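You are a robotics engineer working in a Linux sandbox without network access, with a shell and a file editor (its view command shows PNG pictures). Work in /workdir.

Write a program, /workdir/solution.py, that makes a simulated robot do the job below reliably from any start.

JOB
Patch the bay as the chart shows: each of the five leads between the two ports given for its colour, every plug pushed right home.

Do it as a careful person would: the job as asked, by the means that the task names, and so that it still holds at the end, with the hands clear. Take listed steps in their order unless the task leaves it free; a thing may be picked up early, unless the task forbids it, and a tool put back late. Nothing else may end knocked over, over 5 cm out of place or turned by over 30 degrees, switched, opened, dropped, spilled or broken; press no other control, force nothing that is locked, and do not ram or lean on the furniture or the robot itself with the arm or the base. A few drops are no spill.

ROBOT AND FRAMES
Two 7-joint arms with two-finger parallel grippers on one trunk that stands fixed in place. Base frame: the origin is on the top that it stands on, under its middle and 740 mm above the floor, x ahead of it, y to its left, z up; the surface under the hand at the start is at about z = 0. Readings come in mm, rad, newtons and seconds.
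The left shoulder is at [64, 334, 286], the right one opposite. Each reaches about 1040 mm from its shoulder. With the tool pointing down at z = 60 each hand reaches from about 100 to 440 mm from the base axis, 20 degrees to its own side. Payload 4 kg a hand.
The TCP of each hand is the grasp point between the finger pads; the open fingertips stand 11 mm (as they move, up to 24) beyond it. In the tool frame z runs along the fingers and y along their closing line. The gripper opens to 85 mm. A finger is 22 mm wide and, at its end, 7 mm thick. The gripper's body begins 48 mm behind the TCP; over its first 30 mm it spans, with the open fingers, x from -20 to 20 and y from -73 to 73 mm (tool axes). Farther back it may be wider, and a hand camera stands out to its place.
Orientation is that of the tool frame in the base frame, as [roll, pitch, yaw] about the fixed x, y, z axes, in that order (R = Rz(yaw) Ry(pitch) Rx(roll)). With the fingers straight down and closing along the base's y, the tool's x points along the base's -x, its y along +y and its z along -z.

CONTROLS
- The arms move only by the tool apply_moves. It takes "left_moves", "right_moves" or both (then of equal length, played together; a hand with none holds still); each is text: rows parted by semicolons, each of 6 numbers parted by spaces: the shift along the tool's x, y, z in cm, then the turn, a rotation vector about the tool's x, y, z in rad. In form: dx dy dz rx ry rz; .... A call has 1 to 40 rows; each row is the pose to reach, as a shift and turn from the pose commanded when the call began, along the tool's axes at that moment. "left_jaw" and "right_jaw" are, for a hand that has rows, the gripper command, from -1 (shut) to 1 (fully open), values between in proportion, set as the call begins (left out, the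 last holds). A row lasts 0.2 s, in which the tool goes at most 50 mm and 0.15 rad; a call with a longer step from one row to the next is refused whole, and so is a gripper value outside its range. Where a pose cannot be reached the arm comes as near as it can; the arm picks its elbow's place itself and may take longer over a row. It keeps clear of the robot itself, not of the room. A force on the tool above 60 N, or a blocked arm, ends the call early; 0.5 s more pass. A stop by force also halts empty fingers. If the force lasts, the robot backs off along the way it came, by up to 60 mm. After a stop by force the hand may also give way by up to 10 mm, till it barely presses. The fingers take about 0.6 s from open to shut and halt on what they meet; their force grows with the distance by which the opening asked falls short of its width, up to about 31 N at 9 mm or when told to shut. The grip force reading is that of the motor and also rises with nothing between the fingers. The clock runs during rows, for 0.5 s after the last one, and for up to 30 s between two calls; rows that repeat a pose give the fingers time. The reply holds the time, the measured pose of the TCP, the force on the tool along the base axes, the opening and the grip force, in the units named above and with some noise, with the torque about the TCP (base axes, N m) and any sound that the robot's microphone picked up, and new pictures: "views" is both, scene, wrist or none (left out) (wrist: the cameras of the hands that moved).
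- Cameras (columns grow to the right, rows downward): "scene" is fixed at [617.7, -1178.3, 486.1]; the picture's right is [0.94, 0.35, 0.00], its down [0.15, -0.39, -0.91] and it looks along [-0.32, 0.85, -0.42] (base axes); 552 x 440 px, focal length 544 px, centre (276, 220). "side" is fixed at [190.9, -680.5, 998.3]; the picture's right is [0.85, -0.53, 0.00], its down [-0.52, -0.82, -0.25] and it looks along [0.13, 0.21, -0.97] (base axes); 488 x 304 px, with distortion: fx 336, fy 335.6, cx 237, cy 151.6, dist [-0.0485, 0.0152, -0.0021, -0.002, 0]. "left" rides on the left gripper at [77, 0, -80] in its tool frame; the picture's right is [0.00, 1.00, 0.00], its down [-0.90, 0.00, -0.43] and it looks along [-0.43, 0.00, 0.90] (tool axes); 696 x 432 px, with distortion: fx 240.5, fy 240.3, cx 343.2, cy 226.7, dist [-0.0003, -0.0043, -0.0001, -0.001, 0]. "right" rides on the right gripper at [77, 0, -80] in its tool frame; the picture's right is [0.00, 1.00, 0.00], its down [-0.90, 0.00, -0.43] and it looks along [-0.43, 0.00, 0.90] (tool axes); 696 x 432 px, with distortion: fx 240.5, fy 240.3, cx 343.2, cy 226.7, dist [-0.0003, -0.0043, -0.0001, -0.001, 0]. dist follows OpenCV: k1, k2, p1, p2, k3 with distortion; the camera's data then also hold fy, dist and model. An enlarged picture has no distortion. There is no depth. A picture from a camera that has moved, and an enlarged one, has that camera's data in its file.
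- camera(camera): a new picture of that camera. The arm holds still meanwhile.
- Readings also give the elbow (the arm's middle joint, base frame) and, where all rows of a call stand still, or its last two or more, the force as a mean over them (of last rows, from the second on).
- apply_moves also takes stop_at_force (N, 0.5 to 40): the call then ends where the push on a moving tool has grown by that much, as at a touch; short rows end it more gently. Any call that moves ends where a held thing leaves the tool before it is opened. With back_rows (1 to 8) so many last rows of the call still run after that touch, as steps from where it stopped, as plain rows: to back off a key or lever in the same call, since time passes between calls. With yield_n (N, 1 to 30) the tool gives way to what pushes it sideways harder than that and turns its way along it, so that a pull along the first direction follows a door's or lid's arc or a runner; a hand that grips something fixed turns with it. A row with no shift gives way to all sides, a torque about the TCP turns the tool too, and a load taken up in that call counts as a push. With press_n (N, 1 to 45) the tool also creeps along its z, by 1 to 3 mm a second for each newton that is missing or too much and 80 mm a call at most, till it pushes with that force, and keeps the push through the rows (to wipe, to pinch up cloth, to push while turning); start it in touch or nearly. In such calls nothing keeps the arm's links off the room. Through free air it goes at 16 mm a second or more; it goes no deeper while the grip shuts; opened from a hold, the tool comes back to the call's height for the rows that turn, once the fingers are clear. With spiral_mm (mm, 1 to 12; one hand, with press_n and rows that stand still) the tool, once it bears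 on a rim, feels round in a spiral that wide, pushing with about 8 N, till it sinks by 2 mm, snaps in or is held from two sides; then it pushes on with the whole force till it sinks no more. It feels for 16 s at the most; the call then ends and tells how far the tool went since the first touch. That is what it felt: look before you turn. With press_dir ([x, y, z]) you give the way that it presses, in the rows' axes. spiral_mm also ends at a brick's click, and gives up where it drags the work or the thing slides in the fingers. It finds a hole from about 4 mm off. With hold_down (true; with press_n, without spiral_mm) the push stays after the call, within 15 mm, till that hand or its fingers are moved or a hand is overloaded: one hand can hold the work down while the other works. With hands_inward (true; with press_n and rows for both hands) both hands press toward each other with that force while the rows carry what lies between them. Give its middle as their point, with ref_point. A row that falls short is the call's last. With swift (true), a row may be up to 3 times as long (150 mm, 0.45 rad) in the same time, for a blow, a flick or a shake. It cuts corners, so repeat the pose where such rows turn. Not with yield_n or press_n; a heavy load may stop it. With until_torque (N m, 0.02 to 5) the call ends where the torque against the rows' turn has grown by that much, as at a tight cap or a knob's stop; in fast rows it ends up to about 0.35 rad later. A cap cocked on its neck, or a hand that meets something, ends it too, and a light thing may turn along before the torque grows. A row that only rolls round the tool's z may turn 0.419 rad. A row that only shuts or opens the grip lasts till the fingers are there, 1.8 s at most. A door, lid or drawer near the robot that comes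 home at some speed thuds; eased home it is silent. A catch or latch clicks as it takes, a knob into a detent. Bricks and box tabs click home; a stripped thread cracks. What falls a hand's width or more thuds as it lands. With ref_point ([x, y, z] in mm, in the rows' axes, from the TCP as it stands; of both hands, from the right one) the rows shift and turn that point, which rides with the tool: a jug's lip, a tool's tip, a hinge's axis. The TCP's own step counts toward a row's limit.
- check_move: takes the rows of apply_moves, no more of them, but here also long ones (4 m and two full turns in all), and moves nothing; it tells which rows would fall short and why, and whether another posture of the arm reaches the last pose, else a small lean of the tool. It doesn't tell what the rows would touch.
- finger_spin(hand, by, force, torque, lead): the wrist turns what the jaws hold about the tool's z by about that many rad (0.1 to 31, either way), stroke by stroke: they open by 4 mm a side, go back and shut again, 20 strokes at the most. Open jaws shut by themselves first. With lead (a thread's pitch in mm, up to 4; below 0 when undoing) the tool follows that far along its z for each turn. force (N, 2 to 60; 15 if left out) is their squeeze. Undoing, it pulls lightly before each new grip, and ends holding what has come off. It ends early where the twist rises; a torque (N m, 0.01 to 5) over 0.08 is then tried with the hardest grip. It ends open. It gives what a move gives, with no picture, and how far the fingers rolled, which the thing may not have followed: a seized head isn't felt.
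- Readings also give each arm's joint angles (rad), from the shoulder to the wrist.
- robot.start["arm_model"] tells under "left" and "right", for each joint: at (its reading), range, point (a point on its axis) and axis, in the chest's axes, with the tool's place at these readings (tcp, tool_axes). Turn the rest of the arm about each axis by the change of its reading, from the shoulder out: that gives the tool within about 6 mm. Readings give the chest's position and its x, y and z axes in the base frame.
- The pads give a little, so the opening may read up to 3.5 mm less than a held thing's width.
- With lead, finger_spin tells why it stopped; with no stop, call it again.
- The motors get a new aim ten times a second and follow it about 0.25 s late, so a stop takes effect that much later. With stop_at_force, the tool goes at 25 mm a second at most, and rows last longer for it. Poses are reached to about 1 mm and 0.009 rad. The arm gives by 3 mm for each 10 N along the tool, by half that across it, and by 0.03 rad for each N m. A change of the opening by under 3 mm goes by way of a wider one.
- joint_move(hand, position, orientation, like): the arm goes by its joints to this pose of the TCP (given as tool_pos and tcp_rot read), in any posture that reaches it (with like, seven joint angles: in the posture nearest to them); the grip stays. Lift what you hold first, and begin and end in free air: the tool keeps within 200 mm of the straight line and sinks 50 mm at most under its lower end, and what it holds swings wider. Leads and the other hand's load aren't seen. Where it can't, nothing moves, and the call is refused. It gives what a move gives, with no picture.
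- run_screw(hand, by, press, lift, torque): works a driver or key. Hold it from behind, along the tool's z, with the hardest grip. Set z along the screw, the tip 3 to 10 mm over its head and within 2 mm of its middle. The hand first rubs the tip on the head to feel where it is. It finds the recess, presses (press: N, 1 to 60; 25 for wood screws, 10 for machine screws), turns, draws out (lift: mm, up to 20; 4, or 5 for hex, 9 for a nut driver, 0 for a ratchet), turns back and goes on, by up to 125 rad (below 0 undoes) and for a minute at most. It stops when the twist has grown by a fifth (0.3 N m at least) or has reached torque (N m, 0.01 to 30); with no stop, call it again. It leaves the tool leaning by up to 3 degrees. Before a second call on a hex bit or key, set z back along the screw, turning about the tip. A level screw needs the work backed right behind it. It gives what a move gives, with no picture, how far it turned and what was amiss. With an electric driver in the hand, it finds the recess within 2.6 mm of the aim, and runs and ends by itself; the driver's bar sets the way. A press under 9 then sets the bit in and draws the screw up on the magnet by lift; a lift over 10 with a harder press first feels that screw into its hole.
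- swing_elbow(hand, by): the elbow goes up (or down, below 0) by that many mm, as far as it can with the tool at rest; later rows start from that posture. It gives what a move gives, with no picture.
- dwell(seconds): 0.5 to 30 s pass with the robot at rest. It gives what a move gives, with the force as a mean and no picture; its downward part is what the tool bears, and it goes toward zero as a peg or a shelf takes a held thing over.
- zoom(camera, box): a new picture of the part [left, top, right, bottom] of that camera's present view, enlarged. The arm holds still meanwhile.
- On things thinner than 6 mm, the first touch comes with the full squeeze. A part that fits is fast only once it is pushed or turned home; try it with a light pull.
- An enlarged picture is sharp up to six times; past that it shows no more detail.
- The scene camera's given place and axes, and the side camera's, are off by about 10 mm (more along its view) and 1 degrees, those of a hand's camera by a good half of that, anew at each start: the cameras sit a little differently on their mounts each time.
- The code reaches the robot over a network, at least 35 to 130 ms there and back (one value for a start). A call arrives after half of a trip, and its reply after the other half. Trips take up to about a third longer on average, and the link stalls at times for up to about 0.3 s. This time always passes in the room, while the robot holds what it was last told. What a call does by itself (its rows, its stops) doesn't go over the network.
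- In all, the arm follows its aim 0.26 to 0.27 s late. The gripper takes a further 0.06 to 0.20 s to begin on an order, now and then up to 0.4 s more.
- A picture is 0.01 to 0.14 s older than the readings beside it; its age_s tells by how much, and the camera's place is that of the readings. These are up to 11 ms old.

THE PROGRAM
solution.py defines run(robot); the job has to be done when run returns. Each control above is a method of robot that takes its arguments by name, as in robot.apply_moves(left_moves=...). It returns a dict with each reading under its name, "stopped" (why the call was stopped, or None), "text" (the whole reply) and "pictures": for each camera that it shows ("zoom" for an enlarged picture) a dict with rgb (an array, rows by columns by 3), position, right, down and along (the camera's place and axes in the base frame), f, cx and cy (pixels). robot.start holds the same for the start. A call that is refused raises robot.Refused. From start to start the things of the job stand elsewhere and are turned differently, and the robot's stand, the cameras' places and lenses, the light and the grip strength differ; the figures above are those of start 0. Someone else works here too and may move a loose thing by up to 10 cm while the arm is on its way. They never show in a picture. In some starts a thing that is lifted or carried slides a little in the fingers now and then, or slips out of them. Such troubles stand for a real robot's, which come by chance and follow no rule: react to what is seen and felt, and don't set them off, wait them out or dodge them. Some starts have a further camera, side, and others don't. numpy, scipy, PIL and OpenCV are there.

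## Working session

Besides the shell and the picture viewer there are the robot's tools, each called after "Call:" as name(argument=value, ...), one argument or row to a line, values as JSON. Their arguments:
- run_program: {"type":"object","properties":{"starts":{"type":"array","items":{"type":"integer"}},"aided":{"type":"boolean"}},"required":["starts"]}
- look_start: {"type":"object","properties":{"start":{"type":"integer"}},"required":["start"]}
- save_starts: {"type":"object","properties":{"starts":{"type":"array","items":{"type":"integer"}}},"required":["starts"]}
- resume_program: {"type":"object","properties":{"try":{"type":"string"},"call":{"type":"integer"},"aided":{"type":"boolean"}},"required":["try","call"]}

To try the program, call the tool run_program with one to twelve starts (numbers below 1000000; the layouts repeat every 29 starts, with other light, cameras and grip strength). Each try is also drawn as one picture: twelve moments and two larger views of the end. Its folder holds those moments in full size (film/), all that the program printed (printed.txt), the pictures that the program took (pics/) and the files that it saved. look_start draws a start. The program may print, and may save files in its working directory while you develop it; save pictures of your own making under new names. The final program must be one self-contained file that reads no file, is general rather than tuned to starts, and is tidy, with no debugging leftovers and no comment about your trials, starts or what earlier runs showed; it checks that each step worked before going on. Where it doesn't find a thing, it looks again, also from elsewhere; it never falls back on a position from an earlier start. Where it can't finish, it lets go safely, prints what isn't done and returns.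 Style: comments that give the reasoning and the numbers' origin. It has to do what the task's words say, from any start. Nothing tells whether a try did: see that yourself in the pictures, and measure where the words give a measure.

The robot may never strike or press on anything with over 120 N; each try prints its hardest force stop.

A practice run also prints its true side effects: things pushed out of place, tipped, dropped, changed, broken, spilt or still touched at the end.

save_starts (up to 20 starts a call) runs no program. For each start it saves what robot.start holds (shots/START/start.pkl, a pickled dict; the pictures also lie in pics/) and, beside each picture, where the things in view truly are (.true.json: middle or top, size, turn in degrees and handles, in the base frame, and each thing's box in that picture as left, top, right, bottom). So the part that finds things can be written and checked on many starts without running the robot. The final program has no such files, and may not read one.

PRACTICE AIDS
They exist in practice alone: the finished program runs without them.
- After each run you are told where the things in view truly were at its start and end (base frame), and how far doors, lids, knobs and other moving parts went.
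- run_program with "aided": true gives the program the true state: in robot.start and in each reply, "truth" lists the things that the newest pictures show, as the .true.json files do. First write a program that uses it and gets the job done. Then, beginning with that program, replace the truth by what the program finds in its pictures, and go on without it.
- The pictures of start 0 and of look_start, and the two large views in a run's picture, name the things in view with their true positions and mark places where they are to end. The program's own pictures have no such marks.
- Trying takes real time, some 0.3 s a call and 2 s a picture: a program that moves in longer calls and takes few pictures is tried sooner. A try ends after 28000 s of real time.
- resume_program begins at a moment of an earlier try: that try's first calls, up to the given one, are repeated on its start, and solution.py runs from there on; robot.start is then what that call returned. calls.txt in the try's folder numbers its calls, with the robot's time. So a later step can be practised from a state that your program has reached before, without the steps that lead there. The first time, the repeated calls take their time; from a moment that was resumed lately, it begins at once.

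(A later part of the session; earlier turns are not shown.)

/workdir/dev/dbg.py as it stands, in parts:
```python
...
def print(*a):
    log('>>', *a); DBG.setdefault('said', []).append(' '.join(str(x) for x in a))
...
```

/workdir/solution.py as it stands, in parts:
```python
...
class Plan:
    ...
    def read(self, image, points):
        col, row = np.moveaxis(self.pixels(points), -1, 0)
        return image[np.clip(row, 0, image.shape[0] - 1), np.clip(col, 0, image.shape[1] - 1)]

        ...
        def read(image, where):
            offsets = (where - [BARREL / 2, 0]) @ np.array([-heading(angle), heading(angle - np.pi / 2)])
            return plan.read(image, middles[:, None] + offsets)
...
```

View /workdir/runs/027_start1036/film.png

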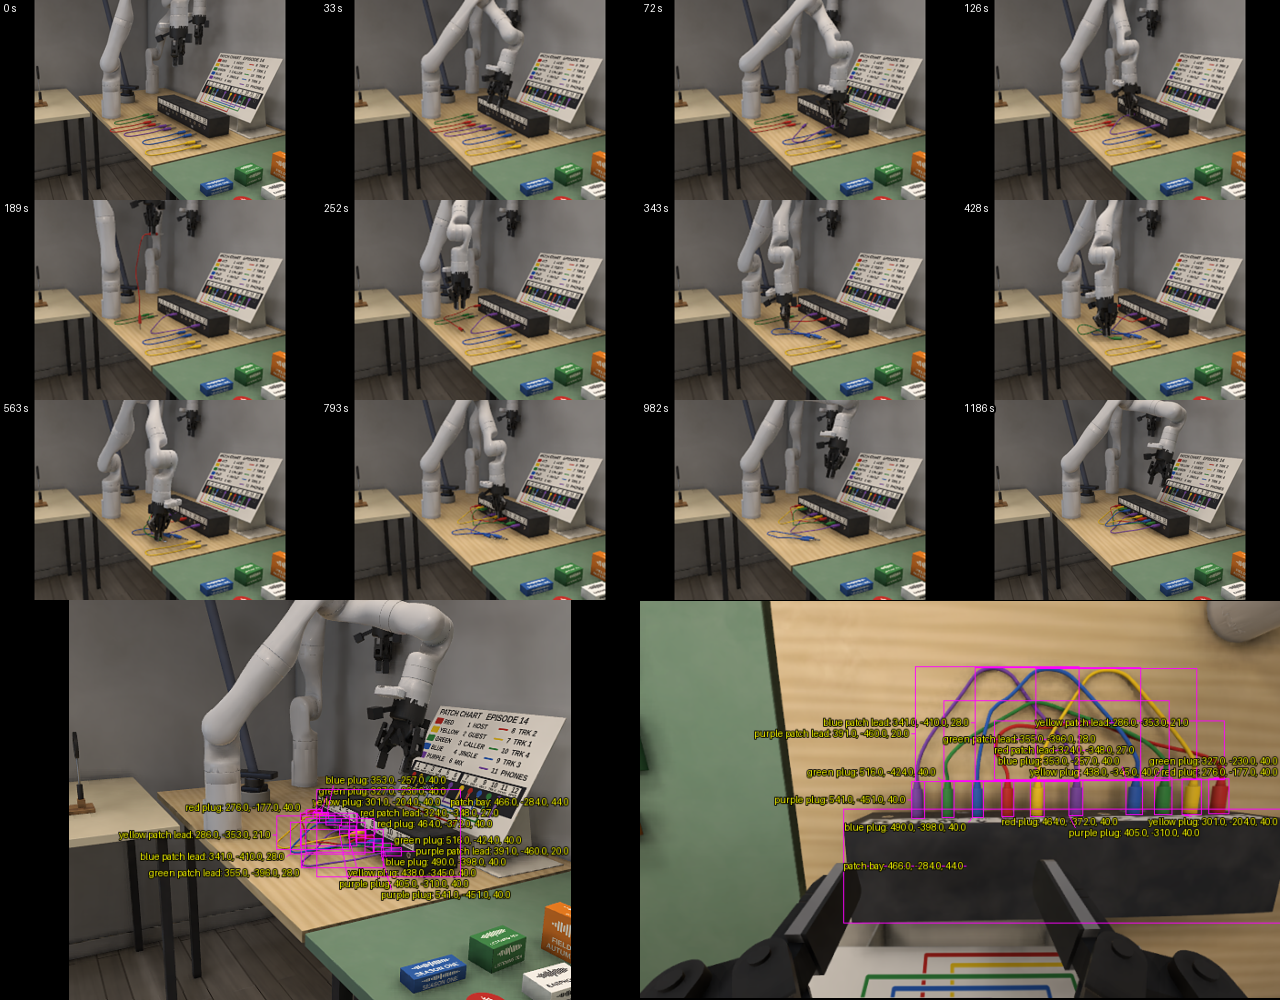

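```bash
cd /workdir && ls -la solution.py && wc -l solution.py && python3 -c "import ast;ast.parse(open('solution.py').read());print('ok')" && grep -n -i -E "open\(|truth|pickle|imwrite|\.save\(|start [0-9]|TODO|debug" solution.py | head; ls runs | tail -14; echo; cat runs/027_start1036/printed.txt | head -60; echo; cat runs/027_start1028/printed.txt | head -60
```

```text
-rw-r--r-- 1 agent agent 84869 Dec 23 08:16 solution.py
1589 solution.py
ok
026_start240
026_start265
027_start1015
027_start1018
027_start1019
027_start1022
027_start1026
027_start1028
027_start1031
027_start1033
027_start1036
027_start1039
027_start1041
027_start1042

chart: red between ports 1 and 8
chart: yellow between ports 2 and 7
chart: green between ports 3 and 10
chart: blue between ports 4 and 9
chart: purple between ports 6 and 11
purple plug put into port 11
purple plug put into port 6
red plug put into port 1
red plug put into port 8
moving a blue plug into the open
moving a green plug into the open
moving a green plug into the open
green plug put into port 3
moving a green plug into the open
green plug put into port 10
yellow plug put into port 2
yellow plug put into port 7
the fingers came down on something
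the fingers came down on something
the fingers came down on something
the fingers came down on something
the fingers came down on something
moving a blue plug into the open
moving a blue plug into the open
blue plug put into port 4
blue plug put into port 9
done: all ten plugs are home

chart: red between ports 1 and 8
chart: yellow between ports 2 and 7
chart: green between ports 3 and 10
chart: blue between ports 4 and 9
chart: purple between ports 6 and 11
purple plug put into port 11
purple plug put into port 6
red plug put into port 8
red plug put into port 1
yellow plug put into port 2
yellow plug put into port 7
the lead could not be taken all the way
the lead could not be taken all the way
the lead could not be taken all the way
the lead could not be taken all the way
blue plug put into port 4
blue plug put into port 9
green plug put into port 10
green plug put into port 3
done: all ten plugs are home
```

```bash
cd /workdir && ls runs/027_start1036/pics | grep png | tr '\n' ' ' | cut -c1-3000; echo; sed -n 270,340p runs/027_start1036/calls.txt | cut -c1-220
```

```text
000_left.png 000_right.png 000_scene.png 000_side.png 002_right.png 003_right.png 005_zoom.png 006_right.png 007_right.png 009_right.png 010_right.png 013_right.png 014_right.png 016_zoom.png 023_zoom.png 026_zoom.png 039_right.png 040_right.png 042_zoom.png 049_zoom.png 052_zoom.png 063_right.png 064_right.png 066_zoom.png 073_zoom.png 078_zoom.png 089_right.png 090_right.png 091_zoom.png 098_zoom.png 101_zoom.png 111_right.png 112_right.png 113_zoom.png 116_right.png 117_zoom.png 118_right.png 128_right.png 129_right.png 130_zoom.png 132_right.png 133_zoom.png 134_right.png 145_right.png 146_right.png 147_zoom.png 148_right.png 149_zoom.png 150_right.png 161_right.png 162_right.png 163_zoom.png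 169_zoom.png 173_zoom.png 186_right.png 187_right.png 188_zoom.png 189_right.png 202_right.png 203_right.png 204_zoom.png 211_zoom.png 213_zoom.png 220_right.png 221_zoom.png 231_right.png 232_right.png 233_zoom.png 240_zoom.png 244_zoom.png 254_right.png 255_right.png 256_right.png 257_zoom.png 264_zoom.png 266_zoom.png 274_right.png 275_zoom.png 284_right.png 285_right.png 287_zoom.png 288_right.png 289_zoom.png 295_right.png 296_right.png 297_zoom.png 298_right.png 299_zoom.png 305_right.png 306_right.png 307_zoom.png 309_right.png 310_zoom.png 317_right.png 318_right.png 319_zoom.png 320_right.png 321_zoom.png 327_right.png 328_right.png 329_zoom.png 330_right.png 331_zoom.png 338_right.png 339_right.png 340_right.png 341_zoom.png 342_right.png 343_zoom.png 344_right.png 353_right.png 355_right.png 356_zoom.png 357_right.png 358_zoom.png 359_right.png 368_right.png 369_right.png 370_zoom.png 376_zoom.png 380_zoom.png 390_right.png 394_right.png 395_right.png 396_zoom.png 402_zoom.png 404_zoom.png 415_right.png 416_right.png 417_zoom.png 418_right.png 419_zoom.png 420_right.png 421_zoom.png 

270 878.3 s check_move
271 880.9 s apply_moves
272 884.8 s apply_moves
273 886.2 s apply_moves
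274 890.5 s apply_moves
275 893.3 s apply_moves
276 896.4 s apply_moves
277 896.8 s zoom
278 897.9 s apply_moves
279 898.4 s zoom
280 898.6 s check_move
281 901.2 s apply_moves
282 905.2 s apply_moves
283 906.5 s apply_moves
284 910.7 s apply_moves
285 913.5 s apply_moves
286 916.6 s apply_moves
287 917.0 s zoom
288 918.1 s apply_moves
289 918.6 s zoom
290 918.8 s check_move
291 921.4 s apply_moves
292 925.2 s apply_moves
293 926.6 s apply_moves
294 930.9 s apply_moves
295 933.3 s apply_moves
296 935.5 s apply_moves
297 938.0 s apply_moves
298 938.5 s zoom
299 939.7 s apply_moves
300 940.2 s zoom
301 942.2 s apply_moves
302 942.8 s check_move
303 945.4 s apply_moves
304 949.3 s apply_moves
305 950.9 s apply_moves
306 952.5 s apply_moves
307 973.9 s apply_moves
308 975.5 s apply_moves
309 979.7 s apply_moves
310 982.3 s apply_moves
311 984.5 s apply_moves
312 984.9 s zoom
313 986.1 s apply_moves
314 986.6 s zoom
315 988.1 s apply_moves
316 988.7 s check_move
317 991.1 s apply_moves
318 994.9 s apply_moves
319 996.3 s apply_moves
320 997.9 s apply_moves
321 1004.8 s apply_moves
322 1006.5 s apply_moves
323 1010.7 s apply_moves
324 1013.7 s apply_moves
325 1016.3 s apply_moves
326 1016.7 s zoom
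327 1017.0 s check_move
328 1019.8 s apply_moves
329 1023.7 s apply_moves
330 1025.3 s apply_moves
331 1026.9 s apply_moves
332 1027.0 s zoom
333 1046.7 s apply_moves
334 1067.3 s apply_moves
335 1067.4 s zoom
336 1068.5 s apply_moves
337 1072.0 s apply_moves
338 1073.4 s apply_moves
339 1075.0 s apply_moves
340 1085.9 s apply_moves
```

```bash
cd /workdir && python3 - <<'E'
from PIL import Image, ImageDraw
names=['285_right','288_right','289_zoom','296_right','298_right','299_zoom','309_right','310_zoom','320_right','321_zoom','330_right','331_zoom']
W,H=520,330
im=Image.new('RGB',(W*3,H*4))
for i,n in enumerate(names):
    p=Image.open(f'runs/027_start1036/pics/{n}.png').convert('RGB'); p.thumbnail((W,H))
    ImageDraw.Draw(p).text((4,4),n,fill=(255,255,0))
    im.paste(p,((i%3)*W,(i//3)*H))
im.save('/tmp/m1036.png')
E
ls runs/027_start1028/pics | grep png | tr '\n' ' ' | cut -c1-2500; echo; grep -n "came down on something" -B32 -A12 solution.py | sed -n 1,110p
```

```text
000_left.png 000_right.png 000_scene.png 000_side.png 002_right.png 004_right.png 005_zoom.png 006_right.png 007_right.png 009_right.png 010_right.png 013_right.png 014_right.png 016_zoom.png 023_zoom.png 026_zoom.png 038_right.png 040_right.png 041_zoom.png 049_zoom.png 052_zoom.png 064_right.png 065_right.png 067_zoom.png 074_zoom.png 077_zoom.png 089_right.png 090_right.png 091_right.png 093_zoom.png 100_zoom.png 102_zoom.png 113_right.png 114_right.png 115_zoom.png 122_zoom.png 127_zoom.png 137_right.png 138_right.png 139_zoom.png 146_zoom.png 148_zoom.png 159_right.png 160_right.png 161_zoom.png 167_zoom.png 173_right.png 174_right.png 175_zoom.png 182_zoom.png 187_right.png 189_right.png 190_zoom.png 196_zoom.png 202_right.png 203_right.png 204_zoom.png 210_zoom.png 216_right.png 217_right.png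 218_zoom.png 225_zoom.png 229_zoom.png 237_right.png 238_zoom.png 248_right.png 249_right.png 251_zoom.png 257_zoom.png 259_zoom.png 269_right.png 270_right.png 271_zoom.png 278_zoom.png 282_zoom.png 289_right.png 290_zoom.png 300_right.png 301_right.png 302_zoom.png 309_zoom.png 311_zoom.png 321_right.png 322_right.png 323_zoom.png 324_right.png 325_zoom.png 326_right.png 327_zoom.png 

1214-
1215-    def rank(self, plug, port):
1216-        """The plug with the longer trip comes first: that opens the lead and leaves the
1217-        other plug well away from the bay. One that has just given trouble comes last."""
1218-        return sum(apart(spot, plug.at(20)) < 35 for spot in self.failed), -abs(self.x_of(plug) - PORT_X[port])
1219-
1220-    def examine(self, plug, around):
1221-        """Look closely at a plug and what lies round it. Returns None if no plug shows there."""
1222-        plan, plugs = self.map(self.look_down_on(plug.at(30)), around)
1223-        near = [other for other in plugs[plug.colour] if apart(other.at(17), plug.at(17)) < 25]
1224-        if not near:
1225-            return None
1226-        found = min(near, key=lambda other: apart(other.at(17), plug.at(17)))
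1227-        found = fit_plug(self.arm.zoom(found.at(17), 3), self.neutral, [found], (5, 5, 1.5, 0.2, 0.03))
1228-        return Site(plan, self.filled, found, self.failed)
1229-
1230-    def first_in_reach(self, grips):
1231-        for grip in grips[:6]:
1232-            above = eased(np.r_[grip.pose[0][:2], SAFE_Z], grip.pose[1])
1233-            if self.arm.reaches([above, grip.pose, *grip.draw]):
1234-                return grip
1235-        return None
1236-
1237-    def close_on(self, grip):
1238-        """Come down on a grip from above and shut the fingers."""
1239-        arm, (place, axes) = self.arm, grip.pose
1240-        arm.hover(np.r_[place[:2], SAFE_Z], axes, gap=grip.gap, hold=2)
1241-        # The stop above the plug takes out what the way down missed.
1242-        if arm.follow([(place + UP * 18, axes)], guard=TOUCH - 1):
1243-            arm.follow([(place - UP * 1.5, axes)], guard=TOUCH - 1)
1244-        if arm.place[2] > place[2] + 2 or apart(arm.place, place) > 4:
1245-            self.failed.append(grip.point)
1246:            raise Trouble("the fingers came down on something")
1247-        arm.follow([(np.r_[place[:2], arm.place[2] + 0.6], axes)], gap=0, hold=4)
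1248-
1249-    def lead_through(self, grip, route):
1250-        """Take what the hand has gripped along a route. If it does not get through, bring it back."""
1251-        arm = self.arm
1252-        if arm.follow(route, guard=TOUCH) and arm.is_at(*route[-1]):
1253-            return
1254-        if arm.gap < 1.5:
1255-            raise Trouble("the lead slipped out of the fingers")
1256-        route = [grip.pose, *route]
1257-        on_way = np.argmin([np.linalg.norm(arm.place - a) + np.linalg.norm(arm.place - b) - np.linalg.norm(b - a)
1258-                            for (a, _), (b, _) in zip(route, route[1:])])
```

View /tmp/m1036.png

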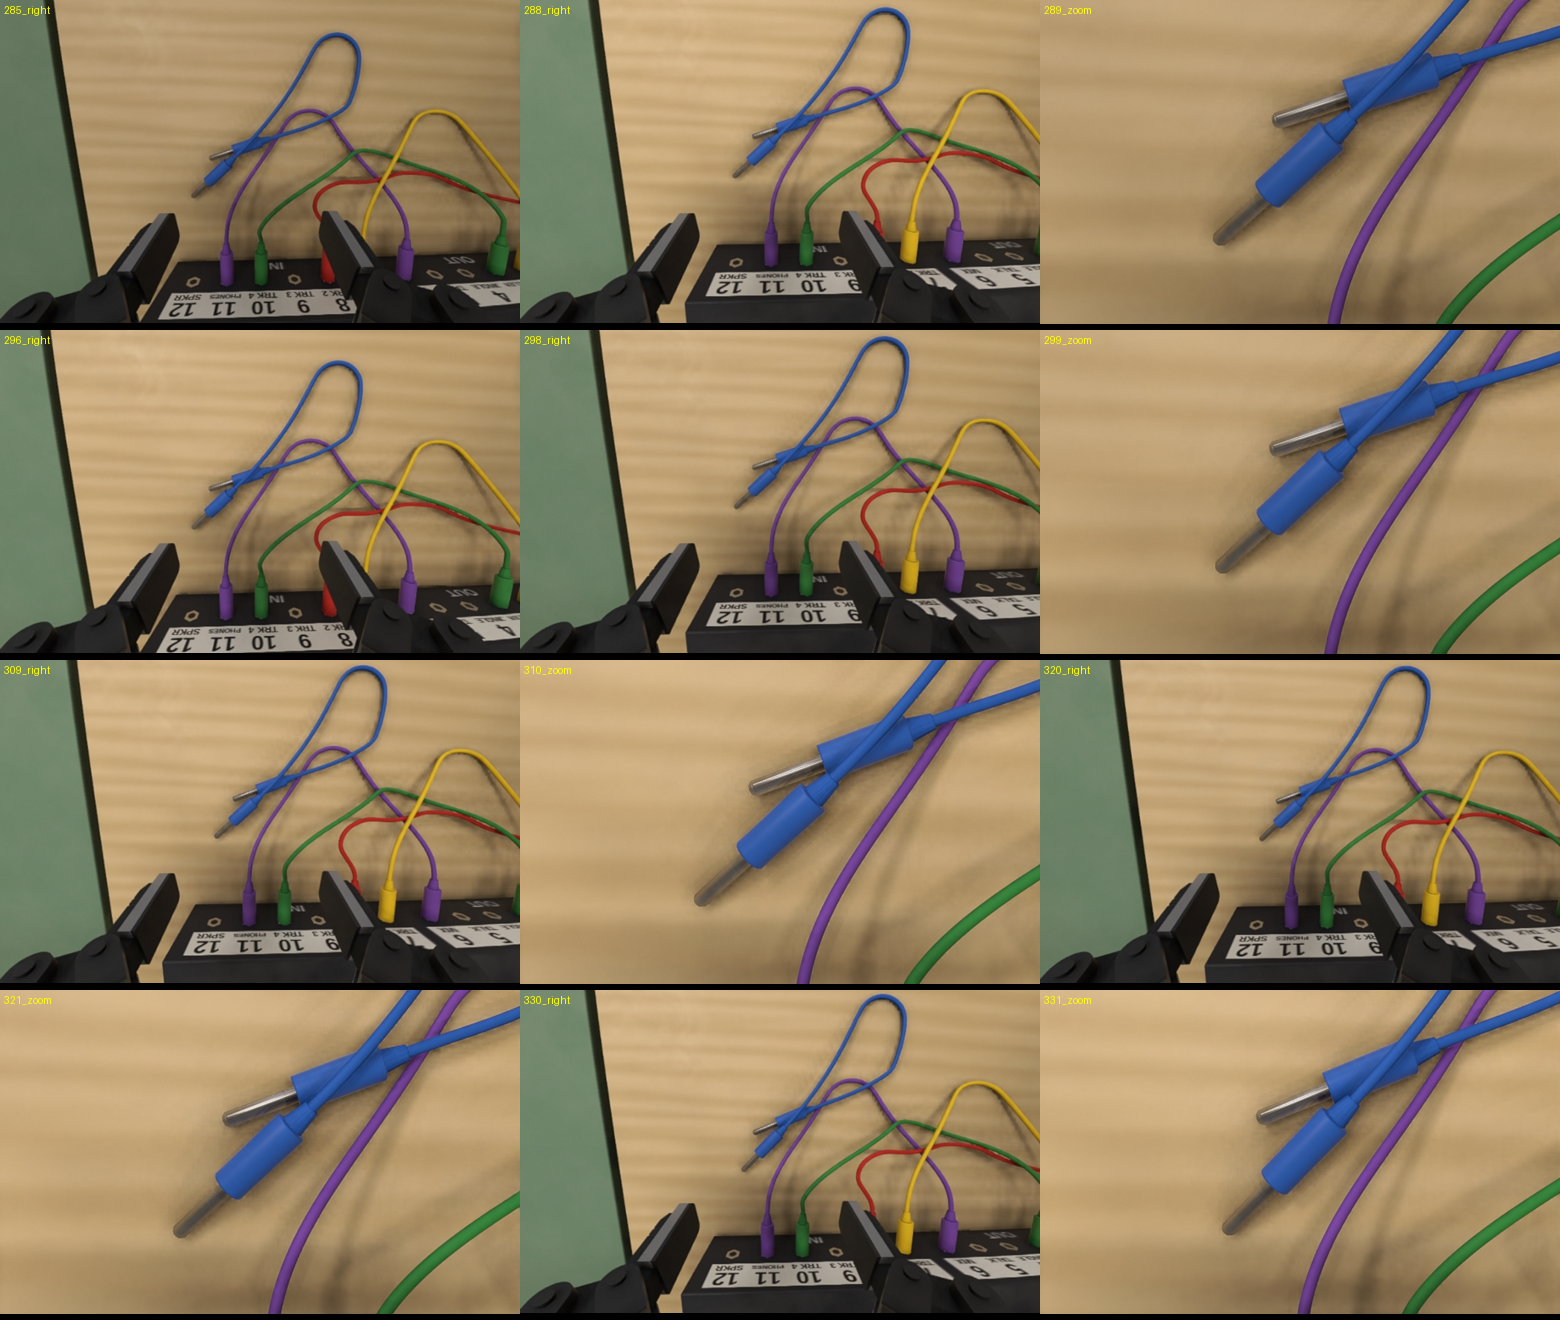

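```bash
cd /workdir && python3 - <<'E'
from PIL import Image, ImageDraw
names=['160_right','161_zoom','167_zoom','174_right','175_zoom','182_zoom','189_right','190_zoom','196_zoom','203_right','204_zoom','210_zoom']
W,H=520,330
im=Image.new('RGB',(W*3,H*4))
for i,n in enumerate(names):
    p=Image.open(f'runs/027_start1028/pics/{n}.png').convert('RGB'); p.thumbnail((W,H))
    ImageDraw.Draw(p).text((4,4),n,fill=(255,255,0))
    im.paste(p,((i%3)*W,(i//3)*H))
im.save('/tmp/m1028.png')
E
```

```text
(no output)
```

View /tmp/m1028.png

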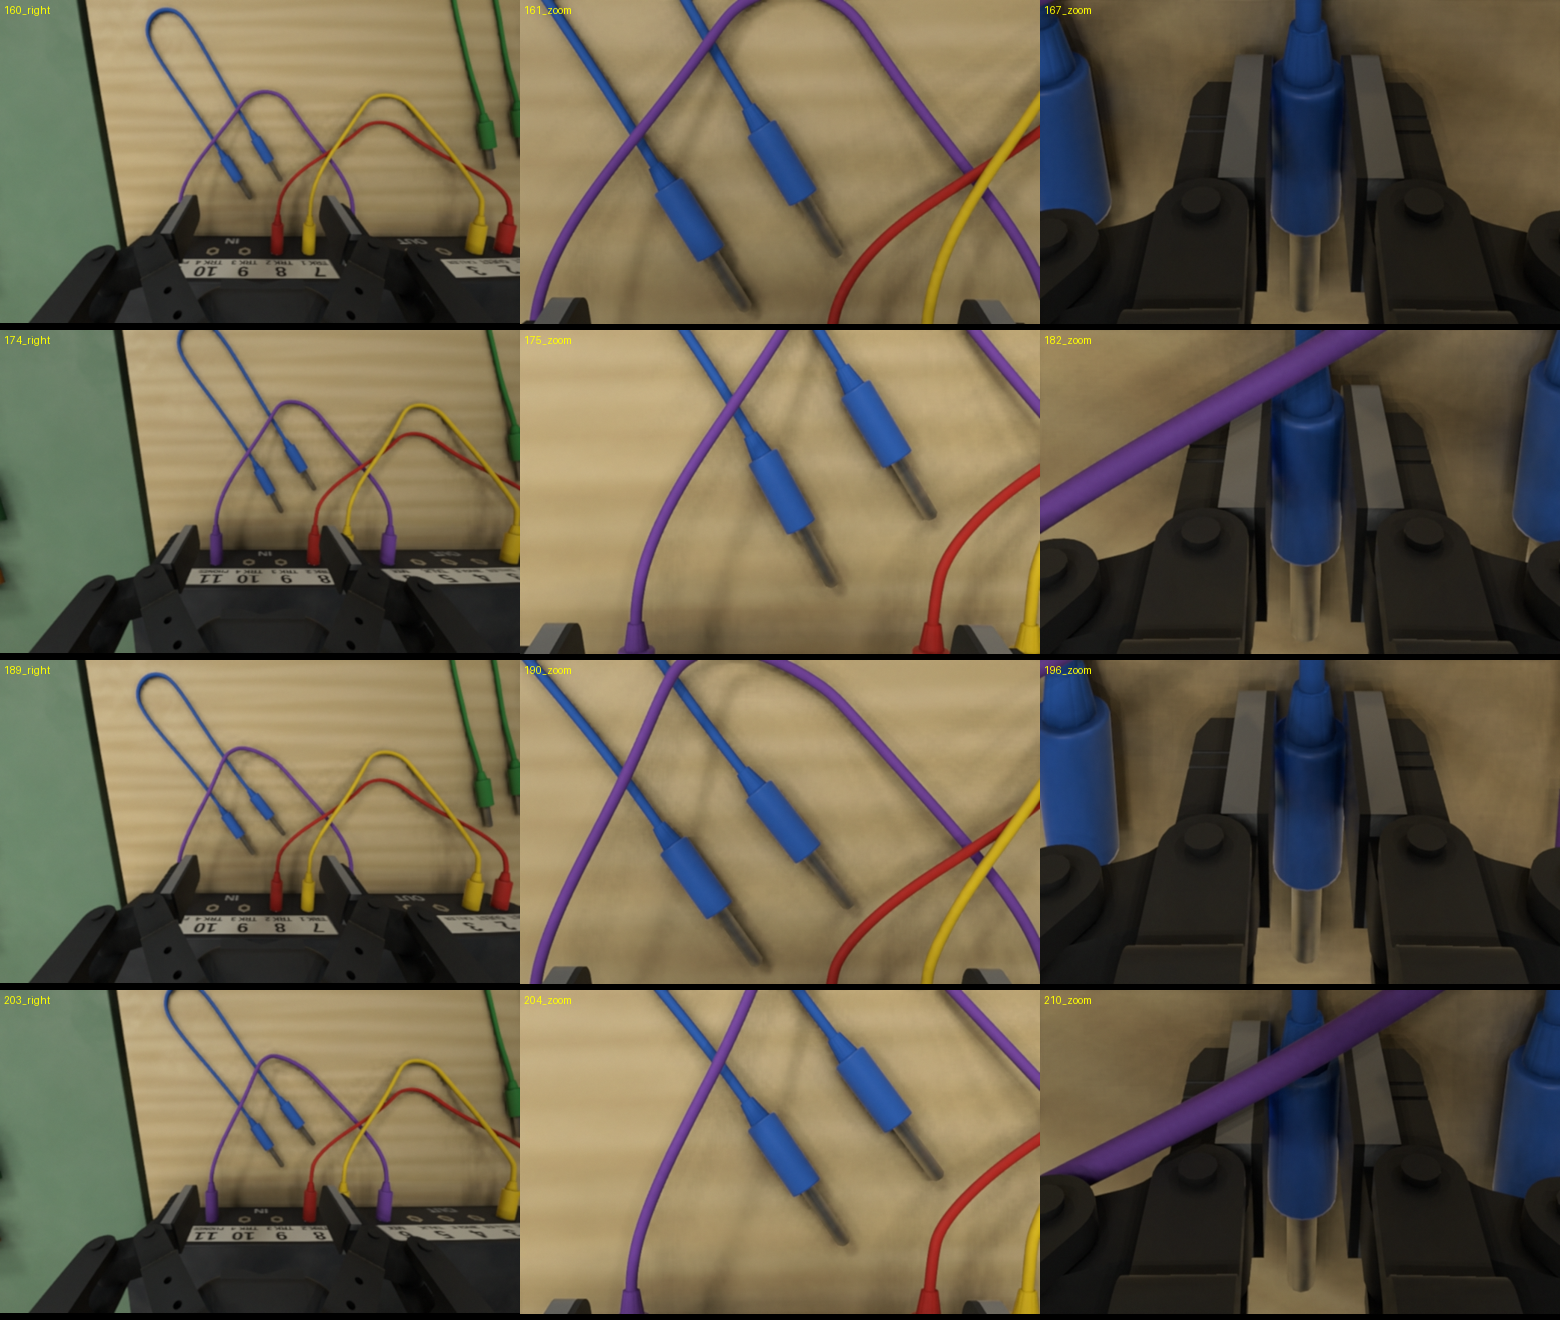

